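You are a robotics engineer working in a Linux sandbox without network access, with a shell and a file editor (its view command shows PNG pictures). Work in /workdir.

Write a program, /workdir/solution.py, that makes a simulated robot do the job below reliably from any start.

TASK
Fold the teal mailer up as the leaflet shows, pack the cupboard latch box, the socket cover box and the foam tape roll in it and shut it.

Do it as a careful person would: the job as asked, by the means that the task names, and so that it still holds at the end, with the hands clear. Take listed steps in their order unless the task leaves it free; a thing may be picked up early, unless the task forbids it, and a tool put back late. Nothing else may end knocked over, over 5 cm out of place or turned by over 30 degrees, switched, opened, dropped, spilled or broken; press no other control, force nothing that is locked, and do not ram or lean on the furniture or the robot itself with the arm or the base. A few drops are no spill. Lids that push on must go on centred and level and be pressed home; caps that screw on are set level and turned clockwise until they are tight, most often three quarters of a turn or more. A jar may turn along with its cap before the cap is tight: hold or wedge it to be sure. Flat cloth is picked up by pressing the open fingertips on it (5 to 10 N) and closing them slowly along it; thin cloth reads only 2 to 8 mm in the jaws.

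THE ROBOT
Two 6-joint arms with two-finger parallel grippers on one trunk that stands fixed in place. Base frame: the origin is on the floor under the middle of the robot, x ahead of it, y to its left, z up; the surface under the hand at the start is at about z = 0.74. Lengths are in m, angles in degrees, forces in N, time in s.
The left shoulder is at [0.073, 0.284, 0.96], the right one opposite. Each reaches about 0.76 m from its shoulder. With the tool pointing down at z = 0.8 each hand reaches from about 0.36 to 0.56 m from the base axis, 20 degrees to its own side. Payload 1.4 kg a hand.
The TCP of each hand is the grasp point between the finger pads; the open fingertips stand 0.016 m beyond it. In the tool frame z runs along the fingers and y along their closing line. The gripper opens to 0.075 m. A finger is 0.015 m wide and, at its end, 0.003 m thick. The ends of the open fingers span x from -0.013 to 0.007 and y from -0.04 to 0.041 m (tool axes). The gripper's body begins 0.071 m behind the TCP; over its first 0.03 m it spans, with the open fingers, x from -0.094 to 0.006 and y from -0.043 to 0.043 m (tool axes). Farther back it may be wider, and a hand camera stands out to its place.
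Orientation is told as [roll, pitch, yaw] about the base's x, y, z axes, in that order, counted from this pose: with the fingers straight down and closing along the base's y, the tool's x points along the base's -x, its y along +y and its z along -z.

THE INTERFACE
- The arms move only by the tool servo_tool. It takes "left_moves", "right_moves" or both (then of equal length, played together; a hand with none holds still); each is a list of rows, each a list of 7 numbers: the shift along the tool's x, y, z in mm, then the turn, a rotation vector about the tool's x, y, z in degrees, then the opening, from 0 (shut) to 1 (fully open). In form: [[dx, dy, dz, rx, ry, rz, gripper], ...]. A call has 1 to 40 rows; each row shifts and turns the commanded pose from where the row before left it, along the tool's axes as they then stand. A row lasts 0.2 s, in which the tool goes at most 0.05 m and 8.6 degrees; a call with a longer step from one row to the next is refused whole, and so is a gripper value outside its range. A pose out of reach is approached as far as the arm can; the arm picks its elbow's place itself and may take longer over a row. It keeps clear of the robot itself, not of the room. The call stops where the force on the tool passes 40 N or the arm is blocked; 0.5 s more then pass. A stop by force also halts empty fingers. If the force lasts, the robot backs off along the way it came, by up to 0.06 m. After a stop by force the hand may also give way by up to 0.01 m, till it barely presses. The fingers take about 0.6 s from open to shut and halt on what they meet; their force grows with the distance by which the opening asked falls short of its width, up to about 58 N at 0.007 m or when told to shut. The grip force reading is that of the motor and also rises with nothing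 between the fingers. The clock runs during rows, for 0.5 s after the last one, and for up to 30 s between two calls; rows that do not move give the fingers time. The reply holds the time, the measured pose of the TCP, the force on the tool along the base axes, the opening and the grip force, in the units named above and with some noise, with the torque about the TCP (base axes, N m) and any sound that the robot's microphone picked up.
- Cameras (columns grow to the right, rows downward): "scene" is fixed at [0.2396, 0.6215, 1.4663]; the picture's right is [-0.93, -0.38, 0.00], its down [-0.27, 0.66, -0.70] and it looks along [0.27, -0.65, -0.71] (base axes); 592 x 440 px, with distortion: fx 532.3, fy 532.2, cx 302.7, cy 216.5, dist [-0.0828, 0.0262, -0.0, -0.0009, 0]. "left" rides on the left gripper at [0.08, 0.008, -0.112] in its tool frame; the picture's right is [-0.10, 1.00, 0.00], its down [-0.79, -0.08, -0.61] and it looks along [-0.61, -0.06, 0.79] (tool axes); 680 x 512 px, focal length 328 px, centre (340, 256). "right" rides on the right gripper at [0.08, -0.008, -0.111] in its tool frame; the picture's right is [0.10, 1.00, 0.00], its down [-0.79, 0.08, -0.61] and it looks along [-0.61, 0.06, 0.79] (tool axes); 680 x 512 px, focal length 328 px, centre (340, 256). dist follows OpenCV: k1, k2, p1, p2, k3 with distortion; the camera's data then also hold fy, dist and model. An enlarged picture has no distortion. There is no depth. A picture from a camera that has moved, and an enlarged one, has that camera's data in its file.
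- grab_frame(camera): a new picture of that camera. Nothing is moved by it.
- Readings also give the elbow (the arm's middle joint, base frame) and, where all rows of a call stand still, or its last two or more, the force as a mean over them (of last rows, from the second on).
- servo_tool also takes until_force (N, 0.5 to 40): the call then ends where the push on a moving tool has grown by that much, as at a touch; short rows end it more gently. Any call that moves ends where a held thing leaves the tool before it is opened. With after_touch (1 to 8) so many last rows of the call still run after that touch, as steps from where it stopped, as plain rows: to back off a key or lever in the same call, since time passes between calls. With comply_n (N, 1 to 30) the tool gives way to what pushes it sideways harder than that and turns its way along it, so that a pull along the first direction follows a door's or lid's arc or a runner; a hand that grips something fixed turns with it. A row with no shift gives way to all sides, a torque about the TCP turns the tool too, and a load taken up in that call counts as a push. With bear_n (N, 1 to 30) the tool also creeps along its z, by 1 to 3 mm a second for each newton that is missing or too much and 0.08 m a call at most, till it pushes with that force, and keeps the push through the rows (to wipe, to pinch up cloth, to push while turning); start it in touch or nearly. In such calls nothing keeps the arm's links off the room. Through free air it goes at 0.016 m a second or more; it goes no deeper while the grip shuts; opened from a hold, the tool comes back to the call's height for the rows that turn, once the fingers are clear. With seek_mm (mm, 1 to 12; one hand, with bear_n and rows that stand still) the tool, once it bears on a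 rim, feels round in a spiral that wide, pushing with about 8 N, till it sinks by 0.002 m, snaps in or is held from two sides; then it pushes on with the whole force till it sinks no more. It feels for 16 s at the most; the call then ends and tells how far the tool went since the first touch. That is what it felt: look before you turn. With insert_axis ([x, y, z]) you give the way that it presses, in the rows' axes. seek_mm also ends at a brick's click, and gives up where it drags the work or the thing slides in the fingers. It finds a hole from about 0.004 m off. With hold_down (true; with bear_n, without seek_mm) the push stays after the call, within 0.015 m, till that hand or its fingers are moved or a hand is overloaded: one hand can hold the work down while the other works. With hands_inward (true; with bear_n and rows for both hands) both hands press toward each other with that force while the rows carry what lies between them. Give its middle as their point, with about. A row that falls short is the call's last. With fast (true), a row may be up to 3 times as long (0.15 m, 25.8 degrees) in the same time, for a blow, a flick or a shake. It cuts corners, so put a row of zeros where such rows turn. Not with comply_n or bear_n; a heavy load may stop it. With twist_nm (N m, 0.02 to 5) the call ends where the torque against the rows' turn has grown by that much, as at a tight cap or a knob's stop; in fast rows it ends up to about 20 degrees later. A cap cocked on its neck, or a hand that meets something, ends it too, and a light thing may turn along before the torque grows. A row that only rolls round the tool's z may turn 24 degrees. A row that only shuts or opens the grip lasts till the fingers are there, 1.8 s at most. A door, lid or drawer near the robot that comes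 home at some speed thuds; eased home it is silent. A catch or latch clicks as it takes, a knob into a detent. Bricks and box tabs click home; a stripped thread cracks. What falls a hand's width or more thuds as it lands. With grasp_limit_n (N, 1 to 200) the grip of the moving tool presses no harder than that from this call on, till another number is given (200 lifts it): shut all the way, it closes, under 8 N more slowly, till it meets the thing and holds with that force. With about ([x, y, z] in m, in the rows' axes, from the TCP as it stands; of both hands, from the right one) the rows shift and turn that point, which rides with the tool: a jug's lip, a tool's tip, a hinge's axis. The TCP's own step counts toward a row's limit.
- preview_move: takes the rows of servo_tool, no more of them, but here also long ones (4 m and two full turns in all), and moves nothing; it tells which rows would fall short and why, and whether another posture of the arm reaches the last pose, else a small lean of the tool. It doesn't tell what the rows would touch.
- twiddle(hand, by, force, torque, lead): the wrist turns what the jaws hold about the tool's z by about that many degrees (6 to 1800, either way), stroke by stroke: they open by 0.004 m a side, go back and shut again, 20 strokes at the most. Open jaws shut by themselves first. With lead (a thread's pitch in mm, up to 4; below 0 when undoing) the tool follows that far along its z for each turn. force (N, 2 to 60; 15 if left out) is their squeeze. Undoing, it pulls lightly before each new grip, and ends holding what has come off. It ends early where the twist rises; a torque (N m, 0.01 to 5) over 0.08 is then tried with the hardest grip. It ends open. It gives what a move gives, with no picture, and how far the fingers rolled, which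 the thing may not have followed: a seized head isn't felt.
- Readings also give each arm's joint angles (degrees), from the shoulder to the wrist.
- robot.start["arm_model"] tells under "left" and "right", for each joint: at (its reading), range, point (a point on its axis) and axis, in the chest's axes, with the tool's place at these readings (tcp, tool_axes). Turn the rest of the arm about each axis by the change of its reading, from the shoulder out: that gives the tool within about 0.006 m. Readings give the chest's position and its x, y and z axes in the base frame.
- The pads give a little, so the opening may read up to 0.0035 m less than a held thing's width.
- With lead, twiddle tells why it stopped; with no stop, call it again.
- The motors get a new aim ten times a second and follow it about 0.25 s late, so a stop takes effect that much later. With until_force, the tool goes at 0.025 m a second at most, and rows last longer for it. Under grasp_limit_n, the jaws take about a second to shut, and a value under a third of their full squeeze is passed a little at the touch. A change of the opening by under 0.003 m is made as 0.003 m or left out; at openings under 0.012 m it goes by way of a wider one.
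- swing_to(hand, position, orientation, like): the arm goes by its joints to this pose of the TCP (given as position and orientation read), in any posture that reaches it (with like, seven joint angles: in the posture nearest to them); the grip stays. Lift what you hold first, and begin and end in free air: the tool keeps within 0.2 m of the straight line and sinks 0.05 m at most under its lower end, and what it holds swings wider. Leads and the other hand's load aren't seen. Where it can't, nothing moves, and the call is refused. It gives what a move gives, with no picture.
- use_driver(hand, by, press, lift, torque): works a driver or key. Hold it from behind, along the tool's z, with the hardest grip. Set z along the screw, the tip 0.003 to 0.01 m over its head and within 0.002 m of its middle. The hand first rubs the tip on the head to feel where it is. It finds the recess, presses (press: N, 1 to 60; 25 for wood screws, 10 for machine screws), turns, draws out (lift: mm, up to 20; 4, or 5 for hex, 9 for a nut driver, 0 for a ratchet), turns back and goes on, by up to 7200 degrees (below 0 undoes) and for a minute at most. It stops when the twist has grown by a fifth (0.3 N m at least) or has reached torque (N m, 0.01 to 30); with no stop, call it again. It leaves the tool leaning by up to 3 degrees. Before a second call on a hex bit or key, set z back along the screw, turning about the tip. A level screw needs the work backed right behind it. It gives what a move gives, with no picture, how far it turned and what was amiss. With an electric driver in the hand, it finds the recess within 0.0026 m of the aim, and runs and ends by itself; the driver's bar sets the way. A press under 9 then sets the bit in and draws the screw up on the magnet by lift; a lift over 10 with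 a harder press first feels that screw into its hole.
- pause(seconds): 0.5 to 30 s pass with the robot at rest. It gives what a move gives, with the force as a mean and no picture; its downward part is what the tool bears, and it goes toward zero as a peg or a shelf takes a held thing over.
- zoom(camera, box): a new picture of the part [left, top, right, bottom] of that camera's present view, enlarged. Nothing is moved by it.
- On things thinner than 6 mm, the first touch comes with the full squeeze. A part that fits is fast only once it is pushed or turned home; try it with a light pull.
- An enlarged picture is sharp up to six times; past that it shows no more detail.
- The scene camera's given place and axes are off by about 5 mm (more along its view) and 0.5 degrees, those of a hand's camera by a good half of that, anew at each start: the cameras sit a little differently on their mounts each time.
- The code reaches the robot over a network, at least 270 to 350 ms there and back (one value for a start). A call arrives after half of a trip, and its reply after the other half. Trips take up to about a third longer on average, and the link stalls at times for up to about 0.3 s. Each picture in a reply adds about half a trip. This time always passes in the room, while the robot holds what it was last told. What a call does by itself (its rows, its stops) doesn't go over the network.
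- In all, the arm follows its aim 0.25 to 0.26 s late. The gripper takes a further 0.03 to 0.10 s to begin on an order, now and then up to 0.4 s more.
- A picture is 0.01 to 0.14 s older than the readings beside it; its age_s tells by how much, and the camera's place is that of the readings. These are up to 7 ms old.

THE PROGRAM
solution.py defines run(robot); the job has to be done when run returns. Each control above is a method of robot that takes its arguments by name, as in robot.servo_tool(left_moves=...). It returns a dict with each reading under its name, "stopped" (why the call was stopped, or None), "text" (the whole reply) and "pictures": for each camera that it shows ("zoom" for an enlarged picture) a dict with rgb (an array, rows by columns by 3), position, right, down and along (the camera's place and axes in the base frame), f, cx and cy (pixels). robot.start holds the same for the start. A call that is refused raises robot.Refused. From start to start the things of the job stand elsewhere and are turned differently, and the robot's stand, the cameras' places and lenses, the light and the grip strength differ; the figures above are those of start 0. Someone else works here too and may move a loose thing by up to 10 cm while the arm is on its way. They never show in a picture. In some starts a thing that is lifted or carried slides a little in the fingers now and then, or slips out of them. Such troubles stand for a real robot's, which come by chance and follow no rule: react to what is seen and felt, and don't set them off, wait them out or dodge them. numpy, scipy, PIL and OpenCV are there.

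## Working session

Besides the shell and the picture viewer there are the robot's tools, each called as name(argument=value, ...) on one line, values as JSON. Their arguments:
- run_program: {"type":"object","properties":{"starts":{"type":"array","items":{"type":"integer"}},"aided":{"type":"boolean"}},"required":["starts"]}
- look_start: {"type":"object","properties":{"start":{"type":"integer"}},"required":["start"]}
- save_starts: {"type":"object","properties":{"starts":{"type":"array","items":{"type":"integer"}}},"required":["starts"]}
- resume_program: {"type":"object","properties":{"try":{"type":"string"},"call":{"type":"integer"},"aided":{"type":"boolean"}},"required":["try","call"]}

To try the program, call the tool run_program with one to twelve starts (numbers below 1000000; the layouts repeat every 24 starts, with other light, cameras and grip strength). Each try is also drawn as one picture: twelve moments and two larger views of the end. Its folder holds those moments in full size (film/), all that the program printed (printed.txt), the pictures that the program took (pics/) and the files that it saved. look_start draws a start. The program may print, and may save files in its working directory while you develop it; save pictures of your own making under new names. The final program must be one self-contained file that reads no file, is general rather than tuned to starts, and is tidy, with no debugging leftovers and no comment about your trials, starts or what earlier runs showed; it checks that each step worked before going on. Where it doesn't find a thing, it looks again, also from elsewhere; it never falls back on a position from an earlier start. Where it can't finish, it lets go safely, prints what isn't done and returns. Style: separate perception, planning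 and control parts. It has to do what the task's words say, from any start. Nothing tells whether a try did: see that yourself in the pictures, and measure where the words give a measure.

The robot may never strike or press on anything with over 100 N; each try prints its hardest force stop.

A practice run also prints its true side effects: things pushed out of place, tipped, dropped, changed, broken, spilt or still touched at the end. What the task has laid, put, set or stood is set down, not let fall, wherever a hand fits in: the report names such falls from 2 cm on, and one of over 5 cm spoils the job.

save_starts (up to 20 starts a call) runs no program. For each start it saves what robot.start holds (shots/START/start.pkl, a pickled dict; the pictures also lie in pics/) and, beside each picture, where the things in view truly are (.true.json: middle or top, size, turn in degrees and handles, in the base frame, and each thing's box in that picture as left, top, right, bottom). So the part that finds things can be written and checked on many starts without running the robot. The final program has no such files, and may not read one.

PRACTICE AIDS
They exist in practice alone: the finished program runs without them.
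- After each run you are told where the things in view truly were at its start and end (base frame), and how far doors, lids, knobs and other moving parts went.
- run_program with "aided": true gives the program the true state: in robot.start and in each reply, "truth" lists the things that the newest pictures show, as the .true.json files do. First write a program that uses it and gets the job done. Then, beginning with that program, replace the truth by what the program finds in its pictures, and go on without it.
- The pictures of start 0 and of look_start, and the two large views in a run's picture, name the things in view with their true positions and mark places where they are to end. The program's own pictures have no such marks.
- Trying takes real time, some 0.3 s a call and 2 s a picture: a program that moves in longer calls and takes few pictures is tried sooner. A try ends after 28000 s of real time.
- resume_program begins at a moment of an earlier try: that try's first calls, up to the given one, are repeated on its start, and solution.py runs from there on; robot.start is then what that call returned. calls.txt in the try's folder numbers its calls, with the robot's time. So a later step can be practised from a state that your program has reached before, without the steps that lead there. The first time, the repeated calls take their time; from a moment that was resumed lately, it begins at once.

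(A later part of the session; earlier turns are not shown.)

```bash
cd /workdir; sed -n '/^class View/,/^def find_blank/p' src/see.py | head -330
```

```text
class View:
    """A picture with its camera's pose, the doubt about that (mm, degrees) and the robot's parts in the way."""

    def __init__(self, picture, frame, doubt, parts):
        self.frame, self.doubt = frame, np.repeat(doubt, 3).astype(float)
        self.focal, self.centre = picture["f"], np.array([picture["cx"], picture["cy"]]) - 0.5
        rgb = np.ascontiguousarray(picture["rgb"])
        if np.any(picture.get("dist", 0)):
            matrix = np.array([[self.focal, 0, self.centre[0]], [0, self.focal, self.centre[1]], [0, 0, 1]])
            rgb = cv2.undistort(rgb, matrix, np.array(picture["dist"], float))
        self.colour = cv2.GaussianBlur(rgb.astype(np.float32), (0, 0), 0.7)
        self.size = np.array(rgb.shape[1::-1])
        self.small = cv2.resize(self.colour[:self.size[1] // SHRINK * SHRINK, :self.size[0] // SHRINK * SHRINK],
                                tuple(self.size // SHRINK), interpolation=cv2.INTER_AREA)
        self.robot_depth = np.full(self.small.shape[:2], 1e4, np.float32)
        for part in parts:
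            pixels, depth = self.project(part)
            if depth.max() > 15:
                mask = cv2.dilate(self.fill([cv2.convexHull(np.float32(pixels[depth > 15]))[:, 0]]), np.ones((3, 3)))
                self.robot_depth[mask > 0] = np.minimum(self.robot_depth[mask > 0], depth.mean())
        teal = tealness(self.small)
        self.card = np.where(teal > 0, np.clip((teal - 0.08) / 0.07, -0.5, 1), np.clip(teal / 0.08 - 0.5, -1, 0))
        self.card[(self.robot_depth < 1e4) & (self.card < 0)] = 0

    def moved(self, change):
        other = copy.copy(self)
        other.frame = nudged(self.frame, change)
        return other

    def project(self, points):
        local = (points - self.frame[:3, 3]) @ self.frame[:3, :3]
        return local[..., :2] / np.maximum(local[..., 2:], 4) * self.focal + self.centre, local[..., 2]

    def fill(self, outlines):
        """Small mask of outlines given in pixels."""
        mask = np.zeros(self.small.shape[:2], np.uint8)
        for outline in outlines:
            cv2.fillPoly(mask, [np.int32(((outline + 0.5) / SHRINK - 0.5) * 16)], 1, shift=4)
        return mask

    def shows(self, pixels, depth):
        """Whether points lie in the picture and before the robot."""
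        inside = (depth > 25) & np.all((pixels > 4) & (pixels < self.size - 5), -1)
        columns, rows = np.moveaxis(np.where(inside[..., None], pixels / SHRINK, 0).astype(int), -1, 0)
        return inside & (depth < self.robot_depth[rows, columns] - 20)

    def sample(self, pixels):
        return cv2.remap(self.colour, np.float32(pixels), None, cv2.INTER_LINEAR, borderMode=cv2.BORDER_REPLICATE)


def climb(score, start, steps, rounds=3):
    """Pattern search for a maximum; the steps are halved each round."""
    best, value = np.array(start, float), score(np.array(start, float))
    for halvings in range(rounds):
        moves = [sign * move / 2 ** halvings for move in np.diag(steps) for sign in (1, -1)]
        for _ in range(12):
            before = value
            for move in moves:
                tried = score(best + move)
                if tried > value:
                    best, value = best + move, tried
            if value == before:
                break
    return best, value


# ======================================================================= perception: the mailer


class Outline:
    """Points along the panels' borders on the flat blank."""

    SPACING = 5.0

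    def __init__(self):
        rows = []
        for index, panel in enumerate(PANELS.values()):
            corners = np.array(panel[3], float)
            sense = np.sign(cv2.contourArea(np.float32(corners), oriented=True))
            for a, b in zip(corners, np.roll(corners, -1, 0)):
                count = max(1, round(np.linalg.norm(b - a) / self.SPACING))
                out = sense * unit([b[1] - a[1], a[0] - b[0]])
                rows += [(index, *(a + (b - a) * (k + 0.5) / count), *out) for k in range(count)]
        rows = np.array(rows)
        self.panel, self.points, self.out = rows[:, 0].astype(int), rows[:, 1:3], np.pad(rows[:, 3:], ((0, 0), (0, 1)))
        beyond = chart_at(CHART, *(self.points + 1.6 * rows[:, 3:]).T)
        child, parent = np.maximum(beyond, self.panel), np.minimum(beyond, self.panel)
        self.hinge = np.where([PARENTS[c] == p for c, p in zip(child, parent)], child, 0)
        self.starts = np.flatnonzero(np.diff(self.panel)) + 1

    def placed(self, mailer, heights):
        frames = mailer.frames[self.panel]
        return rotated(frames, np.c_[self.points, heights]) + frames[:, :3, 3]


OUTLINE = Outline()


def silhouette(mailer, view):
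    pixels, _ = view.project(OUTLINE.placed(mailer, np.full(len(OUTLINE.panel), CARD / 2)))
    return view.fill(np.split(pixels, OUTLINE.starts))


def area_score(mailer, view):
    """Teal minus other pixels under the mailer's silhouette."""
    return float((silhouette(mailer, view) * view.card).sum()) * SHRINK ** 2


def hidden_by(mailer, eye, points):
    """Whether a panel stands between the eye and each point."""
    start, ends = mailer.in_panels(eye[None]), mailer.in_panels(points)
    rays = ends - start
    share = (CARD / 2 - start[..., 2]) / (rays[..., 2] + 1e-9)
    hits = start + share[..., None] * rays
    before = (share > 0) & (np.abs(ends[..., 2] - CARD / 2) > CARD / 2 + 0.3) & (share < 1)
    return (before & (chart_at(CHART, hits[..., 0], hits[..., 1]) == np.arange(len(PANELS))[:, None])).any(0)


class Edges:
    """The borders of a mailer that a view should show, and the nearest teal edges within reach pixels of them."""

    def __init__(self, mailer, view, reach):
        eye = view.frame[:3, 3]
        heights = mailer.in_panels(eye[None])[OUTLINE.panel, 0, 2] - CARD / 2
        points = OUTLINE.placed(mailer, np.where(heights > 0, CARD, 0))
        pixels, depth = view.project(points)
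        sharp = (OUTLINE.hinge == 0) | (np.abs(mailer.values[OUTLINE.hinge + 2]) > 35)
        facing = np.abs(heights) > 0.16 * np.linalg.norm(points - eye, axis=1)
        index = np.flatnonzero(sharp & facing & view.shows(pixels, depth))
        index = index[~hidden_by(mailer, eye, points[index])]
        self.panel, self.crease = OUTLINE.panel[index], OUTLINE.hinge[index] > 0
        self.points, self.pixels, self.depth = points[index], pixels[index], depth[index]
        frames = mailer.frames[self.panel, :3, :3]
        out = rotated(frames, OUTLINE.out[index])
        along = view.project(self.points + np.cross(out, frames[:, :, 2]))[0] - self.pixels
        self.lengths = np.linalg.norm(along, axis=1) + 1e-9
        self.normals = along[:, ::-1] * (1, -1) / self.lengths[:, None]
        self.normals *= np.sign(((view.project(self.points + out)[0] - self.pixels) * self.normals).sum(1))[:, None]
        self.offsets, self.strength = self.search(view, reach) if len(index) else (np.zeros(0), np.zeros(0))

    def search(self, view, reach):
        steps = np.arange(-reach - 3.0, reach + 4)
        profile = view.sample(self.pixels[:, None] + self.normals[:, None] * steps[:, None])
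        slope = np.linalg.norm(profile[:, 2:] - profile[:, :-2], axis=2)
        before, here, after, inner = slope[:, 1:-3], slope[:, 2:-2], slope[:, 3:-1], profile[:, :-6]
        strength = np.minimum(here / (0.22 * np.linalg.norm(inner, axis=2) + 6), 1)
        strength *= (here >= before) & (here >= after) & (tealness(inner) > 0.1)
        rows, best = np.arange(len(profile)), (strength * (1 - 0.5 * np.abs(steps[3:-3]) / reach)).argmax(1)
        before, here, after = before[rows, best], here[rows, best], after[rows, best]
        fraction = np.clip(0.5 * (before - after) / np.minimum(before - 2 * here + after, -1e-3), -0.5, 0.5)
        return steps[3 + best] + fraction, strength[rows, best]

    def score(self):
        """Pixels of border that lie on an edge, less those that do not."""
        gains = np.minimum(self.lengths, 2.5) * (self.strength - np.where(self.crease, 0.25, 0.5))
        return float(gains.sum()) * Outline.SPACING

    def gradients(self, mailer, view):
        """How far each border point moves along its normal with the mailer's values and the camera's pose."""
        slant = -((self.pixels - view.centre) * self.normals).sum(1) / view.focal
        pull = (np.c_[self.normals, slant] * (view.focal / self.depth)[:, None]) @ view.frame[:3, :3].T
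        axes = rotated(mailer.frames, HINGE_AXES)
        axes[0] = (0, 0, 1)
        hinges = rotated(mailer.frames, HINGE_POINTS) + mailer.frames[:, :3, 3]
        turning = (np.cross(self.points, pull) @ axes.T - pull @ np.cross(axes, hinges).T) * CARRIED_BY[self.panel]
        return (np.c_[pull[:, :2], np.radians(turning)],
                -np.c_[pull, np.radians(np.cross(self.points - view.frame[:3, 3], pull))])


class Fit:
    """The mailer and the cameras, drawn from a guess onto the edges that the views show."""

    def __init__(self, views, guess, doubt, start=None, reaches=(16, 10, 6, 4, 3, 3)):
        size = len(guess.values)
        prior = np.r_[guess.values, np.zeros(6 * len(views))]
        stiffness = np.concatenate([doubt, *(view.doubt for view in views)]) ** -2.0
        state = np.r_[(start or guess).values, prior[size:]]
        for reach in reaches:
            self.mailer = Mailer(state[:size])
            self.views = [view.moved(change) for view, change in zip(views, state[size:].reshape(-1, 6))]
            self.edges = [Edges(self.mailer, view, reach) for view in self.views]
            blocks, offsets, weights = [], [], []
            for number, (view, edges) in enumerate(zip(self.views, self.edges)):
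                block = np.zeros((len(edges.points), len(state)))
                block[:, :size], block[:, size + 6 * number:size + 6 * number + 6] = edges.gradients(self.mailer, view)
                noise = 0.7 + np.where(edges.crease, 1.5, 0.4) * view.focal / edges.depth + 0.1 * reach
                blocks.append(block)
                offsets.append(edges.offsets)
                weights.append((edges.strength > 0.4) * edges.strength / noise ** 2 / 3)
            jacobian, offsets, weights = np.vstack(blocks), np.concatenate(offsets), np.concatenate(weights)
            step = np.zeros(len(state))
            for scale in (1.0, 0.4, 0.3):
                robust = weights / (1 + ((offsets - jacobian @ step) / (scale * reach)) ** 2) ** 2
                information = jacobian.T @ (jacobian * robust[:, None]) + np.diag(stiffness)
                step = np.linalg.solve(information, jacobian.T @ (robust * offsets) + stiffness * (prior - state))
            state = state + step
        self.mailer, self.covariance = Mailer(state[:size]), np.linalg.inv(information)

    def hits(self):
        """How many points of the cut borders lie on edges, and how many should."""
        found = np.concatenate([(edges.strength > 0.5)[~edges.crease] for edges in self.edges])
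        return int(found.sum()), len(found)

    def tells(self, key):
        """Whether a value is known as well as it needs to be.

        A lid that is down hides its flap and wings, and of a side strip's two close creases only the sum matters.
        """
        kind = key.split()[-1]
        keys = [key.replace(kind, part) for part in ("top", "inner")] if kind in ("top", "inner") else [key]
        indices = [Mailer.KEYS[each] for each in keys]
        doubt = np.sqrt(self.covariance[np.ix_(indices, indices)].sum())
        hidden = kind in ("flap", "wing") and self.mailer["lid"] > 70
        return hidden or doubt < {"x": 2, "y": 2, "yaw": 1, "top": 15, "inner": 15}.get(kind, 5)


def agreement(mailer, views):
    return sum(area_score(mailer, view) / 6 + Edges(mailer, view, 3).score() for view in views)


def place_by_area(views, guess, wide):
    """The guess, shifted and turned so that it covers the most teal."""
    def score(place):
        mailer = Mailer(np.r_[place, guess.values[3:]])
        return sum(area_score(mailer, view) for view in views)

    starts = guess.values[:3] + (lattice((-120, 120, 9), (-120, 120, 9), (-45, 45, 7)) if wide else np.zeros((1, 3)))
    peaks = [climb(score, start, (10, 10, 4)) for start in sorted(starts, key=score)[-3:]]
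    place, _ = max(peaks, key=lambda peak: peak[1])
    return Mailer(np.r_[place, guess.values[3:]])


def settle(views, guess, doubt, spans, start=None):
    """A fit in which the folds with a span have been searched all over it; in doubt the guess is preferred."""
    def merit(mailer):
        return agreement(mailer, fit.views) - sum(min(100, 4 * abs(mailer[key] - guess[key])) for key in spans)

    fit = Fit(views, guess, doubt, start, reaches=(16, 10, 6, 4))
    together = [fit.mailer.but({key: low + share * (high - low) for key, (low, high) in spans.items()})
                for share in np.linspace(0, 1, 12)]
    mailer = max([fit.mailer] + together * (len(spans) > 1), key=merit)
    for key in list(spans) * min(2, len(spans)):
        angles = (mailer[key], guess[key], *np.linspace(*spans[key], 22))
        mailer = max((mailer.but({key: angle}) for angle in angles), key=merit)
    return Fit(views, guess, doubt, mailer, reaches=(10, 6, 4, 3, 3))


def first_guesses(views, guess, spans):
    """Ever bolder guesses: as expected, nearby, nearby with one fold not made, and anywhere around."""
    yield guess
    yield place_by_area(views, guess, wide=False)
    for key, (low, _) in spans.items():
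        yield place_by_area(views, guess.but({key: low}), wide=False)
    yield place_by_area(views, guess, wide=True)


def track(views, guess, doubt, spans):
    """The mailer as these views show it, or None if they leave it in doubt."""
    fits = []
    for start in first_guesses(views, guess, spans):
        fits.append(settle(views, guess.at(start.place), doubt, spans, start))
        best = max(fits, key=lambda fit: agreement(fit.mailer, fit.views))
        found, expected = best.hits()
        if found > (0.6 if len(fits) > 1 else 0.75) * expected:
            return best if all(map(best.tells, ("x", "y", "yaw", *spans))) else None
    return None


CELL, PLAN_RIGHT, PLAN_SHAPE = 4.0, -700.0, (225, 350)  # plans of the table: rows run along x, columns along y


def plan_points(height):
    x, y = CELL * np.indices(PLAN_SHAPE)
    return np.dstack([x, y + PLAN_RIGHT, np.full_like(x, TABLE_Z + height)])


def table_picture(views, measure, height=0.0):
    """For each view, the plan of a measure of colour at a height over the table."""
    points, plans = plan_points(height), []
    for view in views:
        pixels, depth = view.project(points)
        plans.append(np.where(view.shows(pixels, depth), measure(view.sample(pixels)), np.nan))
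    return np.array(plans)


def merged(plans):
    return np.nansum(plans, 0) / np.maximum(1, np.isfinite(plans).sum(0))


def best_match(plan, outlines, yaws):
    """(score, x, y, yaw) of the place at which a flat shape covers most of a plan."""
    half = int(max(np.abs(outline).max() for outline in outlines) * 1.2 / CELL) + 2
    padded, best = np.pad(np.float32(plan), half), []
    for yaw in yaws:
        stencil = np.zeros((2 * half + 1,) * 2, np.float32)
        for outline in outlines:
            corners = (outline @ turn("z", yaw)[:2, :2].T)[:, ::-1] / CELL + half
            cv2.fillPoly(stencil, [np.int32(16 * corners)], 1, shift=4)
        _, score, _, (column, row) = cv2.minMaxLoc(cv2.matchTemplate(padded, stencil, cv2.TM_CCORR))
        best.append((score / stencil.sum(), row * CELL, column * CELL + PLAN_RIGHT, yaw))
    return max(best)


def find_blank(views):
```

```bash
cd /workdir; cat runs/085_start171/printed.txt; ls runs/085_start171/pics | grep png | awk -F_ '{print $1+0, $2}' | sort -n | awk '{printf "%s%s ", $1, substr($2,1,1)}'; echo; ls runs/085_start171/film
```

```text
The mailer is folded, packed and shut.
0l 0r 0s 5s 11s 12l 13r 17l 20l 24l 27l 31l 34l 38l 41l 45l 48l 54r 58r 61r 65r 68r 72r 76r 79r 83r 86r 90s 93l 97l 100l 104r 107r 111r 114r 119r 135r 138r 142r 158r 161l 166l 171l 175l 190l 196l 197z 198r 204l 205z 213r 214z 219r 220z 228l 229z 235r 242l 250l 251z 264l 265z 273l 274z 281r 289r 290z 306r 307z 311r 328r 329z 330l 341l 342z 343r 353l 362l 363z 366l 376l 377z 380l 387r 396r 397z 400r 409r 410z 417r 425l 433l 434z 437l 446l 447z 450l 459l 460z 471l 472z 477l 485l 486z 489l 501l 502z 625l 626z 712l 713z 836l 837z 845l 846z 855l 856z 859l 860z 869l 870z 876r 969l 970z 980l 987r 994r 995z 1007r 1008z 1039r 1040z 1051l 1055l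 1064l 1065z 1066r 1069l 1072l 1083l 1086r 1090r 1101r 1102z 1112r 1115r 1119r 1128r 1129z 1139r 1143r 1149l 1150z 1177l 1178z 1181l 1189l 1190z 1193l 1206r 1215r 1216z 1226l 1233r 1234z 1260r 1261z 1264r 
00_0s.png
01_52s.png
02_109s.png
03_158s.png
04_263s.png
05_424s.png
06_658s.png
07_854s.png
08_1052s.png
09_1228s.png
10_1510s.png
11_1779s.png
```

View /workdir/runs/085_start171/film.png

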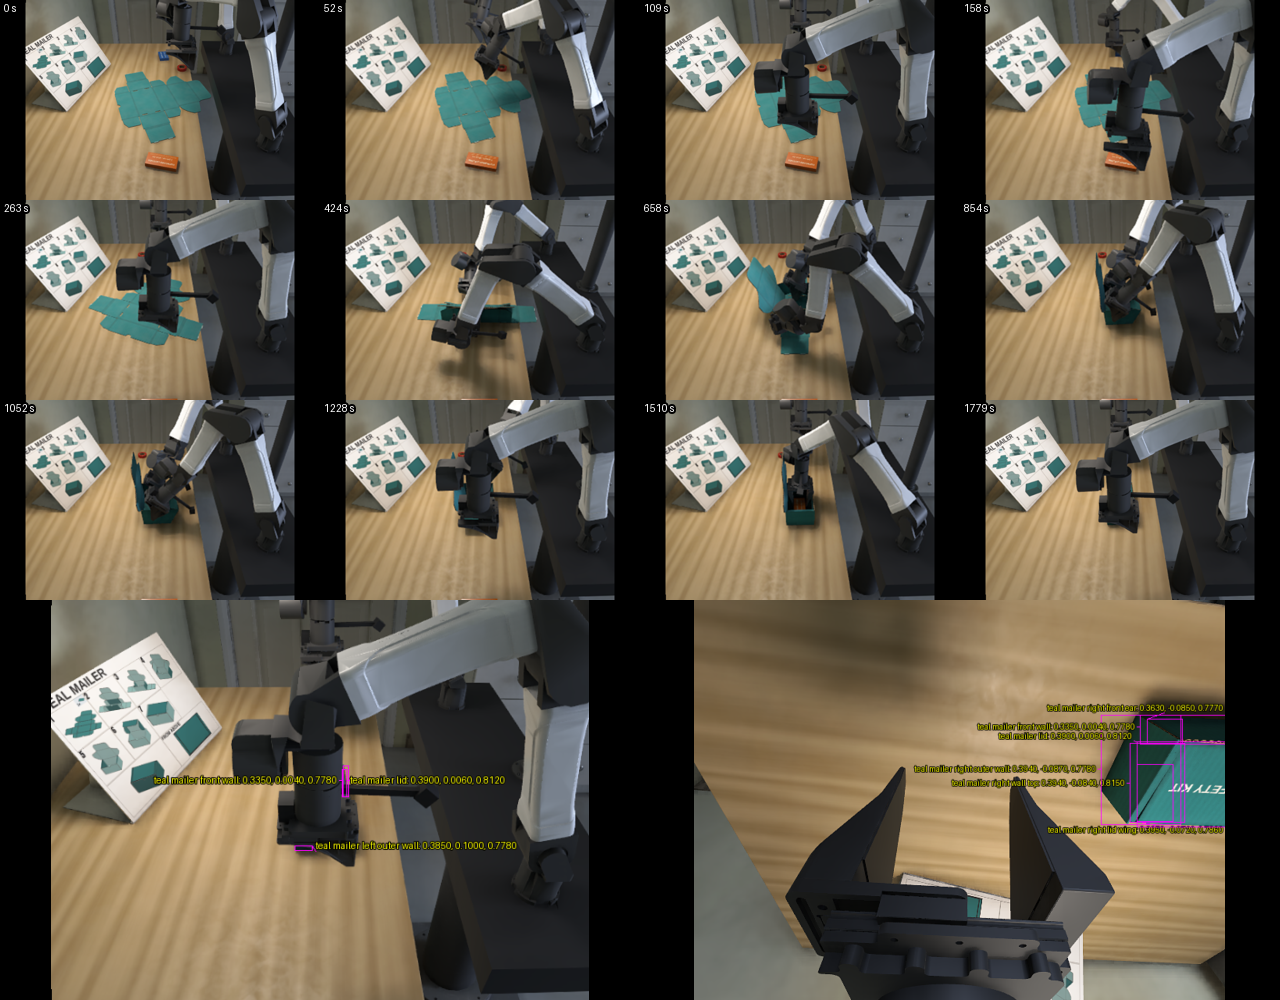

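```bash
cd /workdir; for r in runs/085_start1* runs/083_start1*; do echo -n "$(basename $r): "; ls $r/pics | grep png | awk -F_ '{print $1+0, $2}' | sort -n | awk '{printf "%s%s ", $1, substr($2,1,1)}' | tr ' ' '\n' | tail -42 | tr '\n' ' '; echo; done
```

```text
085_start166: 591l 599r 606r 607z 619r 620z 640r 641z 650l 654l 664l 665z 675l 678r 682r 693r 694z 705r 708r 712r 721r 722z 732r 737r 743l 744z 771l 772z 775l 784l 785z 788l 801r 809r 810z 821l 828r 829z 832r 858r 859z 863r 
085_start167: 557r 558z 571r 572z 604r 605z 614l 618l 627l 628z 639l 642r 646r 657r 658z 668r 671r 676r 685r 686z 687l 697r 700r 706l 707z 737l 738z 741l 749l 750z 754l 767r 775r 776z 786l 794r 795z 798r 801r 829r 830z 834r 
085_start168: 752z 753r 754l 755z 756r 759l 764r 765s 770l 773l 776l 779l 782l 783z 784r 787r 792l 793s 798r 801r 804r 807r 810l 811z 812r 815l 820r 821s 826l 829l 832l 835l 838l 839z 840r 843r 848l 849s 854r 857r 860r 863r 
085_start169: 559r 571r 572z 592r 593z 602l 606l 615l 617z 627l 630r 634r 645r 646z 647l 658r 662r 666r 675r 676z 677l 687r 691r 697l 698z 701l 732l 733z 736l 745l 746z 749l 762r 763z 772r 773z 783l 790r 791z 818r 819z 822r 
085_start170: 531r 538r 539z 552r 553z 572r 573z 583l 587l 596l 597z 607l 610r 614r 626r 627z 637r 640r 644r 654r 655z 665r 669r 675l 676z 679l 711l 712z 715l 716z 725l 726z 729l 742r 750r 751z 762l 769r 770z 796r 797z 800r 
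085_start171: 994r 995z 1007r 1008z 1039r 1040z 1051l 1055l 1064l 1065z 1066r 1069l 1072l 1083l 1086r 1090r 1101r 1102z 1112r 1115r 1119r 1128r 1129z 1139r 1143r 1149l 1150z 1177l 1178z 1181l 1189l 1190z 1193l 1206r 1215r 1216z 1226l 1233r 1234z 1260r 1261z 1264r 
085_start172: 578z 581r 594r 595z 621r 622z 625r 634l 638l 647l 648z 649r 660l 663r 667r 678r 679z 689r 693r 697r 706r 707z 717r 720r 726l 727z 731l 762l 763z 766l 775l 776z 779l 792r 800r 801z 812l 819r 820z 846r 847z 850r 
085_start173: 597z 617r 618z 627l 631l 640l 641z 652l 655r 659r 670r 671z 681r 685r 689r 698r 699z 700l 703r 713r 716r 723l 724z 727l 756l 757z 760l 763l 767l 775l 776z 779l 782l 795r 804r 805z 815l 822r 823z 848r 849z 852r 
085_start174: 542z 555r 556z 585r 586z 595l 599l 608l 609z 610r 620l 624r 628r 639r 640z 650r 653r 657r 667r 668z 678r 681r 687l 688z 691l 721l 722z 725l 728l 737l 738z 741l 754r 762r 763z 773l 781r 782z 785r 813r 814z 818r 
085_start175: 499l 507r 514r 515z 527r 528z 548r 549z 559l 563l 572l 573z 583l 586r 590r 602r 603z 604l 614r 617r 621r 631r 632z 642r 645r 651l 652z 682l 683z 686l 694l 695z 698l 712r 720r 721z 731l 739r 740z 766r 767z 770r 
085_start176: 551z 563r 564z 594r 595z 604l 608l 617l 618z 628l 632r 635r 639r 650r 651z 652l 662r 665r 670r 679r 680z 690r 693r 699l 700z 730l 731z 734l 737l 746l 747z 750l 763r 771r 772z 782l 790r 791z 794r 820r 821z 825r 
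085_start177: 541z 548l 555r 562r 563z 576r 577z 603r 604z 613l 617l 626l 627z 638l 641r 645r 656r 657z 667r 671r 675r 684r 685z 695r 698r 704l 705z 733l 734z 737l 745l 746z 750l 763r 771r 772z 782l 790r 791z 817r 818z 821r 
083_start154: 559r 560z 572r 573z 605r 606z 615l 619l 629l 630z 640l 643r 647r 659r 660z 670r 673r 677r 686r 687z 697r 701r 702z 708l 709z 712l 744l 745z 748l 751l 759l 760z 763l 776r 785r 786z 796l 803r 804z 829r 830z 833r 
083_start155: 556r 557z 570r 571z 602r 603z 614l 618l 627l 628z 629r 640l 643r 647r 658r 659z 669r 672r 677r 686r 687z 688l 698r 701r 707l 708z 738l 739z 742l 745l 754l 755z 758l 771r 779r 780z 790l 798r 799z 823r 824z 827r 
083_start156: 555r 562r 563z 575r 576z 596r 597z 606l 610l 620l 621z 631l 634r 638r 649r 650z 661r 664r 668r 677r 678z 688r 693r 699l 700z 731l 732z 735l 744l 745z 748l 751l 764r 773r 774z 784l 791r 792z 795r 820r 821z 824r 
083_start157: 570r 578r 579z 582r 594r 595z 621r 622z 631l 635l 645l 646z 656l 659r 663r 674r 675z 686r 689r 693r 702r 703z 704l 714r 718r 724l 725z 754l 755z 758l 767l 768z 771l 784r 792r 793z 804l 811r 812z 834r 835z 838r 
083_start158: 506l 513r 521r 522z 534r 535z 569r 570z 582l 586l 595l 596z 606l 609r 613r 625r 626z 636r 640r 644r 654r 655z 665r 668r 674l 675z 707l 708z 711l 714l 723l 724z 727l 740r 748r 749z 760l 767r 768z 792r 793z 796r 
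083_start159: 685l 688l 689z 690r 694r 699l 700s 705r 708r 711r 714r 719l 722l 725l 728l 731l 732z 733r 736r 737s 740r 743r 746r 749r 754l 757l 760l 763l 766l 767z 768r 771r 777l 778s 783r 786r 789r 792r 797l 800l 803l 806l 
083_start160: 561r 568r 569z 582r 583z 609r 610z 619l 623l 632l 633z 634r 645l 648r 652r 663r 664z 674r 679r 683r 692r 693z 703r 706r 713l 714z 743l 744z 747l 756l 757z 760l 773r 781r 782z 793l 800r 801z 804r 830r 831z 835r 
083_start161: 606r 609l 613l 622l 623z 624r 627l 637l 641r 645r 656r 657z 658l 668r 671r 675r 685r 686z 687l 697r 700r 706l 707z 711l 742l 743z 746l 749l 758l 759z 762l 775r 776z 779r 790r 791z 801l 808r 809z 832r 833z 836r 
083_start162: 563z 588r 589z 599l 603l 612l 613z 614r 617l 627l 631r 635r 646r 647z 648l 651r 661r 665r 669r 678r 679z 689r 692r 698l 699z 703l 736l 737z 740l 749l 750z 753l 766r 767z 775r 776z 787l 794r 795z 819r 820z 823r 
083_start163: 548r 555r 556z 560r 572r 573z 593r 594z 603l 607l 616l 617z 618r 630l 633r 637r 648r 649z 659r 663r 667r 676r 677z 687r 690r 697l 698z 725l 726z 729l 738l 739z 742l 755r 763r 764z 774l 782r 783z 807r 808z 811r 
083_start164: 532z 545r 546z 575r 576z 586l 590l 600l 601z 611l 614r 617r 621r 632r 633z 644r 647r 651r 656r 660r 669r 670z 680r 685r 691l 692z 719l 720z 724l 727l 735l 736z 739l 752r 761r 762z 772l 779r 780z 805r 806z 809r 
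083_start165: 582r 589r 590z 602r 603z 636r 637z 649l 653l 662l 663z 664r 674l 677r 681r 693r 694z 704r 707r 711r 721r 722z 732r 735r 741l 742z 772l 773z 776l 779l 787l 788z 791l 805r 813r 814z 824l 831r 832z 857r 858z 861r 
```

```bash
cd /workdir; sed -n '/^class SideWall/,/^class Job/p' src/job.py; sed -n '/^def find_item/,/^def wood/p' src/see.py; sed -n '/^class Item/,$p' src/model.py
```

```text
class SideWall:
    """One side wall goes up, and its top and inner wall are rolled in until their two tabs click into the slots."""

    def __init__(self, folder, hand):
        self.folder, self.bench, self.rig, self.hand, self.stays = folder, folder.bench, folder.rig, hand, False
        self.outer, self.top, self.inner = (f"{hand} {part}" for part in ("outer", "top", "inner"))

    @property
    def mailer(self):
        return self.bench.mailer

    @property
    def rolled(self):
        return self.mailer[self.top] + self.mailer[self.inner]

    @property
    def slope(self):
        """Of the strip's free edge over its hinge on the base."""
        _, out, height = on_panel(self.mailer, self.inner, (0, SIDES[self.hand] * STRIP_END, 0))[0]
        return np.degrees(np.arctan2(height, abs(out) - HALF_Y))

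    def stands(self):
        """Only tabs that have entered their slots keep a rolled wall from springing back."""
        return self.rolled > 160 and self.mailer[self.outer] > 80

    def locked(self):
        """Both tabs were heard, or the wall stood before it was pressed home once more and stands still."""
        return self.rig.clicks >= 2 or self.stays

    def lift(self, attempt):
        bench, hand = self.bench, self.hand
        way_in, lift, way_out = lift_strip((0, 12, -12)[attempt % 3])
        bench.hold(other(hand), "inside")
        bench.approach(hand, way_in[0])
        bench.play({hand: way_in}, step=20)
        bench.expect({self.outer: (0, 1, 30), self.inner: (0, 15, 30)})
        bench.play({hand: lift}, step=8, rest=10)
        bench.play({hand: way_out}, step=18)

    def swing(self):
        bench, hand = self.bench, self.hand
        bench.hold(other(hand), "inside", 20)
        way_in, swing, way_out = swing_strip(self.slope)
        bench.go(hand, way_in[0])
        bench.expect({self.outer: (0, 38, 75)})
        bench.play({hand: way_in}, step=10)
        self.rig.grip(hand, 0, 25)
        bench.play({hand: swing}, step=12, rest=10)
        bench.play({hand: way_out}, step=15)

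    def coax(self):
        """Tabs that drag on the base are eased over it by a light pinch that slides upward."""
        bench, hand, arm = self.bench, self.hand, self.rig[self.hand]
        for _ in range(3):
            if arm.width > 14 and not self.locked():
                self.rig.grip(hand, arm.width + 4)
                bench.play({hand: [press_strip(arm.opening, above=8)]}, step=6)
                self.rig.grip(hand, 6, 8)
                bench.play({hand: [press_strip(6, above=32)]}, step=4, rest=3)

    def press(self, opening, squeeze, force):
        if self.rig.grip(self.hand, opening, squeeze) < 6.5:
            raise Trouble(f"the {self.hand} side wall is not between the fingers")
        self.bench.play({self.hand: [press_strip(opening, force)]}, step=6, rest=4)

    def seat(self):
        """The jaws squeeze and give way under the palm until the tabs find their slots; a last press levels the top."""
        for opening, squeeze, force in ((3, 8, 26), (12, 8, 26), (3, 16, 26), (12, 16, 26), (3, 60, 26), (12, 60, 26),
                                        (12, 60, 0), (3, 12, 28), (3, 60, 28), (14, 60, 28)):
            if not self.locked():
                self.press(opening, squeeze, force)
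        if self.locked():
            self.press(12, 8, 24)
        self.bench.play({self.hand: [press_strip(self.rig[self.hand].opening)]})

    def lock(self, rounds):
        """The strip would spring back if it were let go, so after a stop the work goes on while the jaws are on it."""
        arm, holding = self.rig[self.hand], self.rig.pushes([other(self.hand)])
        for _ in range(rounds):
            try:
                self.coax()
                self.seat()
                if self.locked():
                    break
            except Stopped:
                if gap(arm.tool, self.bench.placed(self.hand, press_strip(arm.width)).tool)[0] > 36:
                    raise
                self.rig.take_up(holding)
        self.rig.grip(self.hand, 40)
        self.rig.move({self.hand: [backed(self.rig[self.hand].aim, 110)]}, step=15)

    def expect_rolled(self, held):
        """The strip stays rolled if a tab holds it, and springs half way back if none does."""
        outer, top, inner = (88, 85, 95) if held else (52, 48, 62)
        self.bench.expect({self.outer: (30, outer, 100), self.top: (10, top, 110), self.inner: (20, inner, 110)})

    def roll(self):
        bench, hand = self.bench, self.hand
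        outer, standing, roll = self.mailer[self.outer], self.stands(), roll_strip(self.rolled)
        way_in = raise_strip(outer) if self.rolled < ROLLED_BEFORE else straddle_strip(outer)
        bench.hold(other(hand), "inside", 20)
        bench.go(hand, way_in[0])
        self.rig.grip(hand, way_in[0].opening, 25)
        self.expect_rolled(outer > 80)
        try:
            bench.play({hand: way_in}, step=14)
            bench.play({hand: roll + [press_strip(7, above=12)]}, step=7, rest=4)
            self.lock(1 if standing else 3)
        finally:
            if self.rig.clicks:
                self.expect_rolled(True)
            self.note_lock()

    def make_way(self):
        """Ears that stand out and a lid whose wing leans over the side wall would stop the strip."""
        if self.mailer[self.outer] < 13 and self.rolled < 45:
            self.folder.fold_ears([self.hand])
            self.folder.straighten_walls(self.hand)
        back_is_locked = self.mailer[f"{other(self.hand)} outer"] > 80
        if back_is_locked and self.rolled < 160 and self.mailer["back"] + self.mailer["lid"] > 93.5:
            self.bench.hold(other(self.hand), "inside", 20)
            self.bench.lean_lid_back(self.hand, -4, 2)

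    def advance(self, attempt):
        """The next piece of work, as the strip stands."""
        self.bench.centre()
        self.make_way()
        stood = self.stands()
        if self.slope < 4 and self.rolled < ROLLED_BEFORE:
            self.lift(attempt)
        elif self.mailer[self.outer] < 28 and self.rolled < ROLLED_BEFORE:
            self.swing()
        else:
            self.roll()
        self.bench.look(self.hand)
        self.stays = stood and self.stands()

    def note_lock(self):
        if self.locked():
            self.bench.settle([self.outer, self.top, self.inner, f"{self.hand} front ear", f"{self.hand} back ear"])

    def make(self):
        self.bench.ensure(f"lock the {self.hand} side wall", self.locked, self.advance, tries=7)
        self.note_lock()
        self.rig.clicks = 0


class Closer:
    """The leaflet's last two steps."""

    def __init__(self, bench):
        self.bench, self.rig, self.room = bench, bench.rig, bench.room

    @property
    def mailer(self):
        return self.room.mailer

    def fold_flap(self):
        bench = self.bench

        def fold(attempt):
            top = 108 + 6 * attempt
            bench.centre()
            bench.pinch("right", "lid", lid_pinch, 60, 95)
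            bench.approach("left", moved_by(behind_flap(self.mailer, 0, 20), (0, 0, 40)))
            bench.play({"left": [moved_by(behind_flap(self.mailer, 0, off), (0, 0, 0)) for off in (20, 0)]})
            bench.expect({"flap": (0, 58, 100)})
            bench.press("left", [behind_flap(self.mailer, angle) for angle in np.linspace(15, top, 10)], 3.5, 9)
            way_out = [moved_by(behind_flap(self.mailer, angle), (0, 0, 0)) for angle in (top - 15, top - 35, 40)]
            bench.play({"left": way_out + [moved_by(way_out[-1], (0, 90, 20))]})
            bench.look("left")

        bench.ensure("fold the tuck flap", lambda: self.mailer["flap"] > 48, fold)

    def fold_wings(self):
        bench = self.bench
        for hand in HANDS:
            name = f"{hand} wing"

            def fold(attempt):
                bench.centre()
                if hand == "left":
                    bench.pinch("right", "lid", lid_pinch, 60, 95)
                else:
                    bench.pinch("left", "flap", flap_pinch, 40, 60, down=6)
                bench.approach(hand, fold_wing(self.mailer, 168)[0][0])
                way_in, sweep, way_out = fold_wing(self.mailer, 168 + 3 * attempt)
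                bench.play({hand: way_in})
                bench.expect({name: (0, 99, 130)})
                bench.play({hand: sweep}, step=8)
                self.rig.wait(7)
                bench.play({hand: way_out}, step=12)
                bench.look(hand)

            bench.ensure(f"fold the {name}", lambda: self.mailer[name] > 91, fold)

    def press_lid(self, hand, radius, angles):
        bench = self.bench
        bench.expect({"lid": (30, 88, 95), "flap": (40, 90, 110), **{f"{side} wing": (40, 92, 110) for side in SIDES}})
        bench.press(hand, [on_lid(self.mailer, angle, radius) for angle in angles], 3, 12, slack=3)
        self.rig.wait(10)
        tool = self.rig[hand].aim
        self.rig.move({hand: [tool, shifted(tool, (0, 0, 15)), shifted(tool, (0, 0, 70))]}, step=8)

    def tuck(self, hand):
        """The jaws keep the flap bent sharply inward while they bring the lid down, so it passes the front wall."""
        bench = self.bench
        astride = astride_lid(self.mailer, self.mailer["lid"], self.mailer["flap"], 0, 60)
        bench.approach(hand, moved_by(astride, (0, 0, 20)))
        mailer, lid, flap = self.mailer, self.mailer["lid"], self.mailer["flap"]
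        bench.expect({"lid": (0, 50, 95), "flap": (30, 65, 110)})
        bench.play({hand: [astride_lid(mailer, lid, angle, force, 55)
                           for angle, force in zip(np.linspace(flap, 114, 6), np.linspace(0, 5.5, 6))]}, step=6, rest=2)
        angles = (12, 20, 28, 34, 40, 45, 50, 54, 58, 62)
        path = [astride_lid(mailer, angle, 114, 5.5) for angle in angles if angle > lid]
        bench.play({hand: path}, step=5, rest=1)
        rear_finger = apply(inverse(lid_frame(mailer, 62)) @ path[-1].tool, (0, path[-1].opening / 2, TIP))
        self.press_lid(hand, rear_finger[2] - WALL - CARD / 2, (64, 68, 73, 78, 84, 89, 93))

    def is_tucked(self):
        """Whether the flap's edge and both wings are inside the walls."""
        edge = on_panel(self.mailer, "flap", (LID_END, 0, 0))[0]
        return edge[0] > -HALF_X - 8 and edge[2] < WALL and all(self.mailer[f"{side} wing"] > 78 for side in SIDES)

    def shut(self):
        bench, hand = self.bench, "right"

        def advance(_):
            if self.mailer["lid"] < 32:
                self.fold_flap()
                self.fold_wings()
            bench.centre()
            bench.hold("left", "on the side wall")
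            if self.mailer["lid"] < 32:
                self.tuck(hand)
            elif self.is_tucked():
                bench.approach(hand, moved_by(on_lid(self.mailer, self.mailer["lid"], 85), (0, 0, 30)))
                self.press_lid(hand, 85, np.linspace(self.mailer["lid"], 93, 4))
            else:
                bench.lean_lid_back(hand, -12, 18)
            bench.look(hand, least=3)

        bench.ensure("shut the lid", lambda: self.mailer["lid"] > 84 and self.is_tucked(), advance, tries=7)
        bench.clear()


class Job:
def find_item(item, views, where, level=0.0):
    """Place of a thing that lies at a level over the table within a mask of the plan, or None."""
    plans = np.maximum(0, table_picture(views, lambda colour: likeness(item, colour), level + item.size[2]))
    plans -= np.maximum(0, [cv2.blur(np.nan_to_num(plan), (61, 61)) - 0.1 for plan in plans]) * 2
    plan = np.nansum(plans, 0) / np.sqrt(np.maximum(1, np.isfinite(plans).sum(0)))
    score, *place = best_match(plan * where, [item.top], [0] if item.round else range(0, 180, 10))
    return shifted(on_table(*place), (0, 0, level)) if score > 0.27 else None


def fit_item(item, view, place):
    """A thing's place, sharpened in a near view."""
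    colours = likeness(item, view.small) * (view.robot_depth == 1e4)

    def moved(values):
        return place @ pose(turn("z", values[2]), (*values[:2], 0))

    def outline(values):
        pixels = cv2.convexHull(np.float32(view.project(apply(moved(values), item.hull))[0]))[:, 0]
        return view.fill([pixels])

    best, _ = climb(lambda values: (outline(values) * colours).sum(), (0, 0, 0), (4, 4, 0 if item.round else 4), 4)
    return moved(best)


def plan_cells(points):
    """Rows and columns of the plan for points of the base frame."""
    return (np.clip(points[..., 0] / CELL + 0.5, 0, PLAN_SHAPE[0] - 1).astype(int),
            np.clip((points[..., 1] - PLAN_RIGHT) / CELL + 0.5, 0, PLAN_SHAPE[1] - 1).astype(int))


def disc(radius):
    return cv2.getStructuringElement(cv2.MORPH_ELLIPSE, (2 * round(radius / CELL) + 1,) * 2)


def distances(mask):
    """Plan of the distance from a mask."""
    return CELL * np.minimum(200, cv2.distanceTransform(np.uint8(~mask), cv2.DIST_L2, 3))


def wood_extent(plans, places):
class Item:
    """A thing to pack: its size, with the long side along its own x, and where it was last seen."""

    def __init__(self, name, colour, size, hole=0.0):
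        self.name, self.colour, self.size, self.round = name, colour, np.array(size, float), hole > 0
        angles = np.radians(np.arange(0, 361, 15))
        circle, square = np.c_[np.cos(angles), np.sin(angles)], np.array([(1, 1), (-1, 1), (-1, -1), (1, -1)])
        unit_rim = circle if self.round else square
        rim = unit_rim * self.size[:2] / 2
        self.top = np.vstack([rim, unit_rim * hole / 2]) if self.round else rim
        self.hull = np.vstack([np.c_[rim, np.full(len(rim), z)] for z in (0, self.size[2])])
        self.place = None

    def covers(self, points, margin):
        """Whether points lie within a margin of the thing, seen from above."""
        return np.all(np.abs(apply(inverse(self.place), points)[..., :2]) < self.size[:2] / 2 + margin, -1)

    def distance(self, points):
        local = apply(inverse(self.place), points) - (0, 0, self.size[2] / 2)
        return np.linalg.norm(np.maximum(0, np.abs(local) - self.size / 2), axis=1).min()


def packing_list():
    return [Item("cupboard latch box", "orange", (105, 48, 18)), Item("socket cover box", "blue", (85, 52, 17)),
            Item("foam tape roll", "red", (52, 52, 16), hole=32)]
```

```bash
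cd /workdir; cat dev/load.py; ls runs/*/log.pkl | awk -F/ '{print $2}' | tail -70 | tr '\n' ' '; echo; ls dev; sed -n '/^def hand_parts/,/^class /p' src/model.py; grep -n "SEEN_BY_OWN_CAMERA\|\.load" src/*.py
```

```text
import pickle,glob,sys,os,time
exec(''.join(open(f'/workdir/src/{n}.py').read() for n in ('geo','model','see','plan','moves','push','ctl') if os.path.exists(f'/workdir/src/{n}.py')))
np.set_printoptions(linewidth=200,suppress=True,precision=1)
def load(d):
    L=pickle.load(open(d+'/log.pkl','rb')); fs=sorted(glob.glob(d+'/pics/*.png'),key=lambda s:int(os.path.basename(s).split('_')[0])); fs=fs[-len(L['views']):]
    def view(i):
        r=L['views'][i]; v=View(dict(r['picture'],rgb=cv2.imread(fs[i])[...,::-1]),r['frame'],r['doubt'],[]); v.robot_depth=np.float32(r['robot_depth']); v.robot_depth[v.robot_depth>9e3]=1e4
        v.card[(v.robot_depth<1e4)&(v.card<0)]=0; v.name=os.path.basename(fs[i])[:-4]; return v
    return L,view
068_start3 068_start5 068_start7 068_start8 069_start0 069_start11 069_start13 069_start15 069_start16 069_start19 069_start21 069_start23 069_start3 069_start5 069_start7 069_start8 070_start25 070_start26 070_start28 070_start30 070_start33 070_start34 070_start36 070_start38 070_start41 070_start42 070_start44 070_start46 071_start44 072_start44 073_start44 075_start52 075_start56 075_start57 075_start60 075_start62 075_start65 076_start26 076_start72 076_start75 076_start76 076_start79 076_start83 076_start86 076_start87 076_start89 076_start91 076_start92 076_start95 081_start15 082_start132 082_start133 082_start144 082_start145 082_start146 082_start147 082_start148 082_start149 082_start150 082_start151 082_start152 082_start153 084_start1023 084_start1024 084_start1031 084_start1047 084_start155 084_start157 084_start159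 084_start163 
a.png
b.png
build.py
build.sh
c.py
cal.py
calfit.py
calib_fit.pkl
ck.py
common.py
dbg.py
drags.py
dragsim.py
e1.py
e2.py
e3.py
e4.py
e5.py
e6.py
e6_body.py
e6_head.py
e7.py
e8.py
eh.py
ends.py
exp1.py
exp2.py
exp3.py
exp4.py
harness.py
lib0.py
lib1.py
lint.py
load.py
m.py
mkcal.py
mkstate.py
mock.py
model0.py
ortho.py
ortho_raw.png
p.py
p.sh
palm.py
parts.py
pnp.py
pushdata.py
pushsim.py
reach.py
reach2.py
selfcol.pkl
sights.py
state.py
strb.py
survey.py
survey0.png
survey1.png
survey2.png
survey2.py
survey3.png
t.py
t2.py
t3.py
t4.py
t5.py
t6.py
t7.py
t8.py
t9.py
v.py
wrap.py
def hand_parts(tool, width):
    """Convex parts of a hand as clouds of points: two each for the fingers, the gripper and the camera."""
    fingers = [(FINGER + (0, width / 2, 0)) * (1, sign, 1) for sign in (1, -1)]
    return [apply(tool, part) for part in fingers + GRIPPER + HAND_CAMERA]


def link_parts(joints):
    """The same for the upper arm, the forearm and the wrist, from points on the joints' axes."""
    return [(np.linspace(joints[a], joints[b], count)[:, None] + AROUND_LINK).reshape(-1, 3)
            for a, b, count in ((1, 2, 4), (2, 3, 6), (3, 4, 3), (4, 5, 2))]


# ======================================================================= the things to pack


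class Item:
src/ctl.py:15:        self.opening, self.contact, self.load = OPEN, np.array(FINGERTIPS), np.zeros((0, 3))
src/ctl.py:225:            if not any(words in str(stop) for words in harmless) or any(len(arm.load) for arm in self.arms.values()):
src/ctl.py:294:                 if hand != camera or index in SEEN_BY_OWN_CAMERA]
src/job.py:385:        self.rig[hand].load = apply(inverse(grasp), item.hull)
src/job.py:395:        self.rig[hand].load = np.zeros((0, 3))
src/job.py:417:            if len(arm.load) and arm.width > item.size[1] - 12:
src/job.py:420:            elif len(arm.load) or arm.tool[2, 3] < TABLE_Z + 65:
src/model.py:131:SEEN_BY_OWN_CAMERA = (0, 1, 2, 6, 7)  # of the hand's and the links' parts
src/plan.py:68:        points = np.vstack(hand_parts(tool, arm.opening) + link_parts(joints)[1:] + [apply(tool, arm.load)])
```

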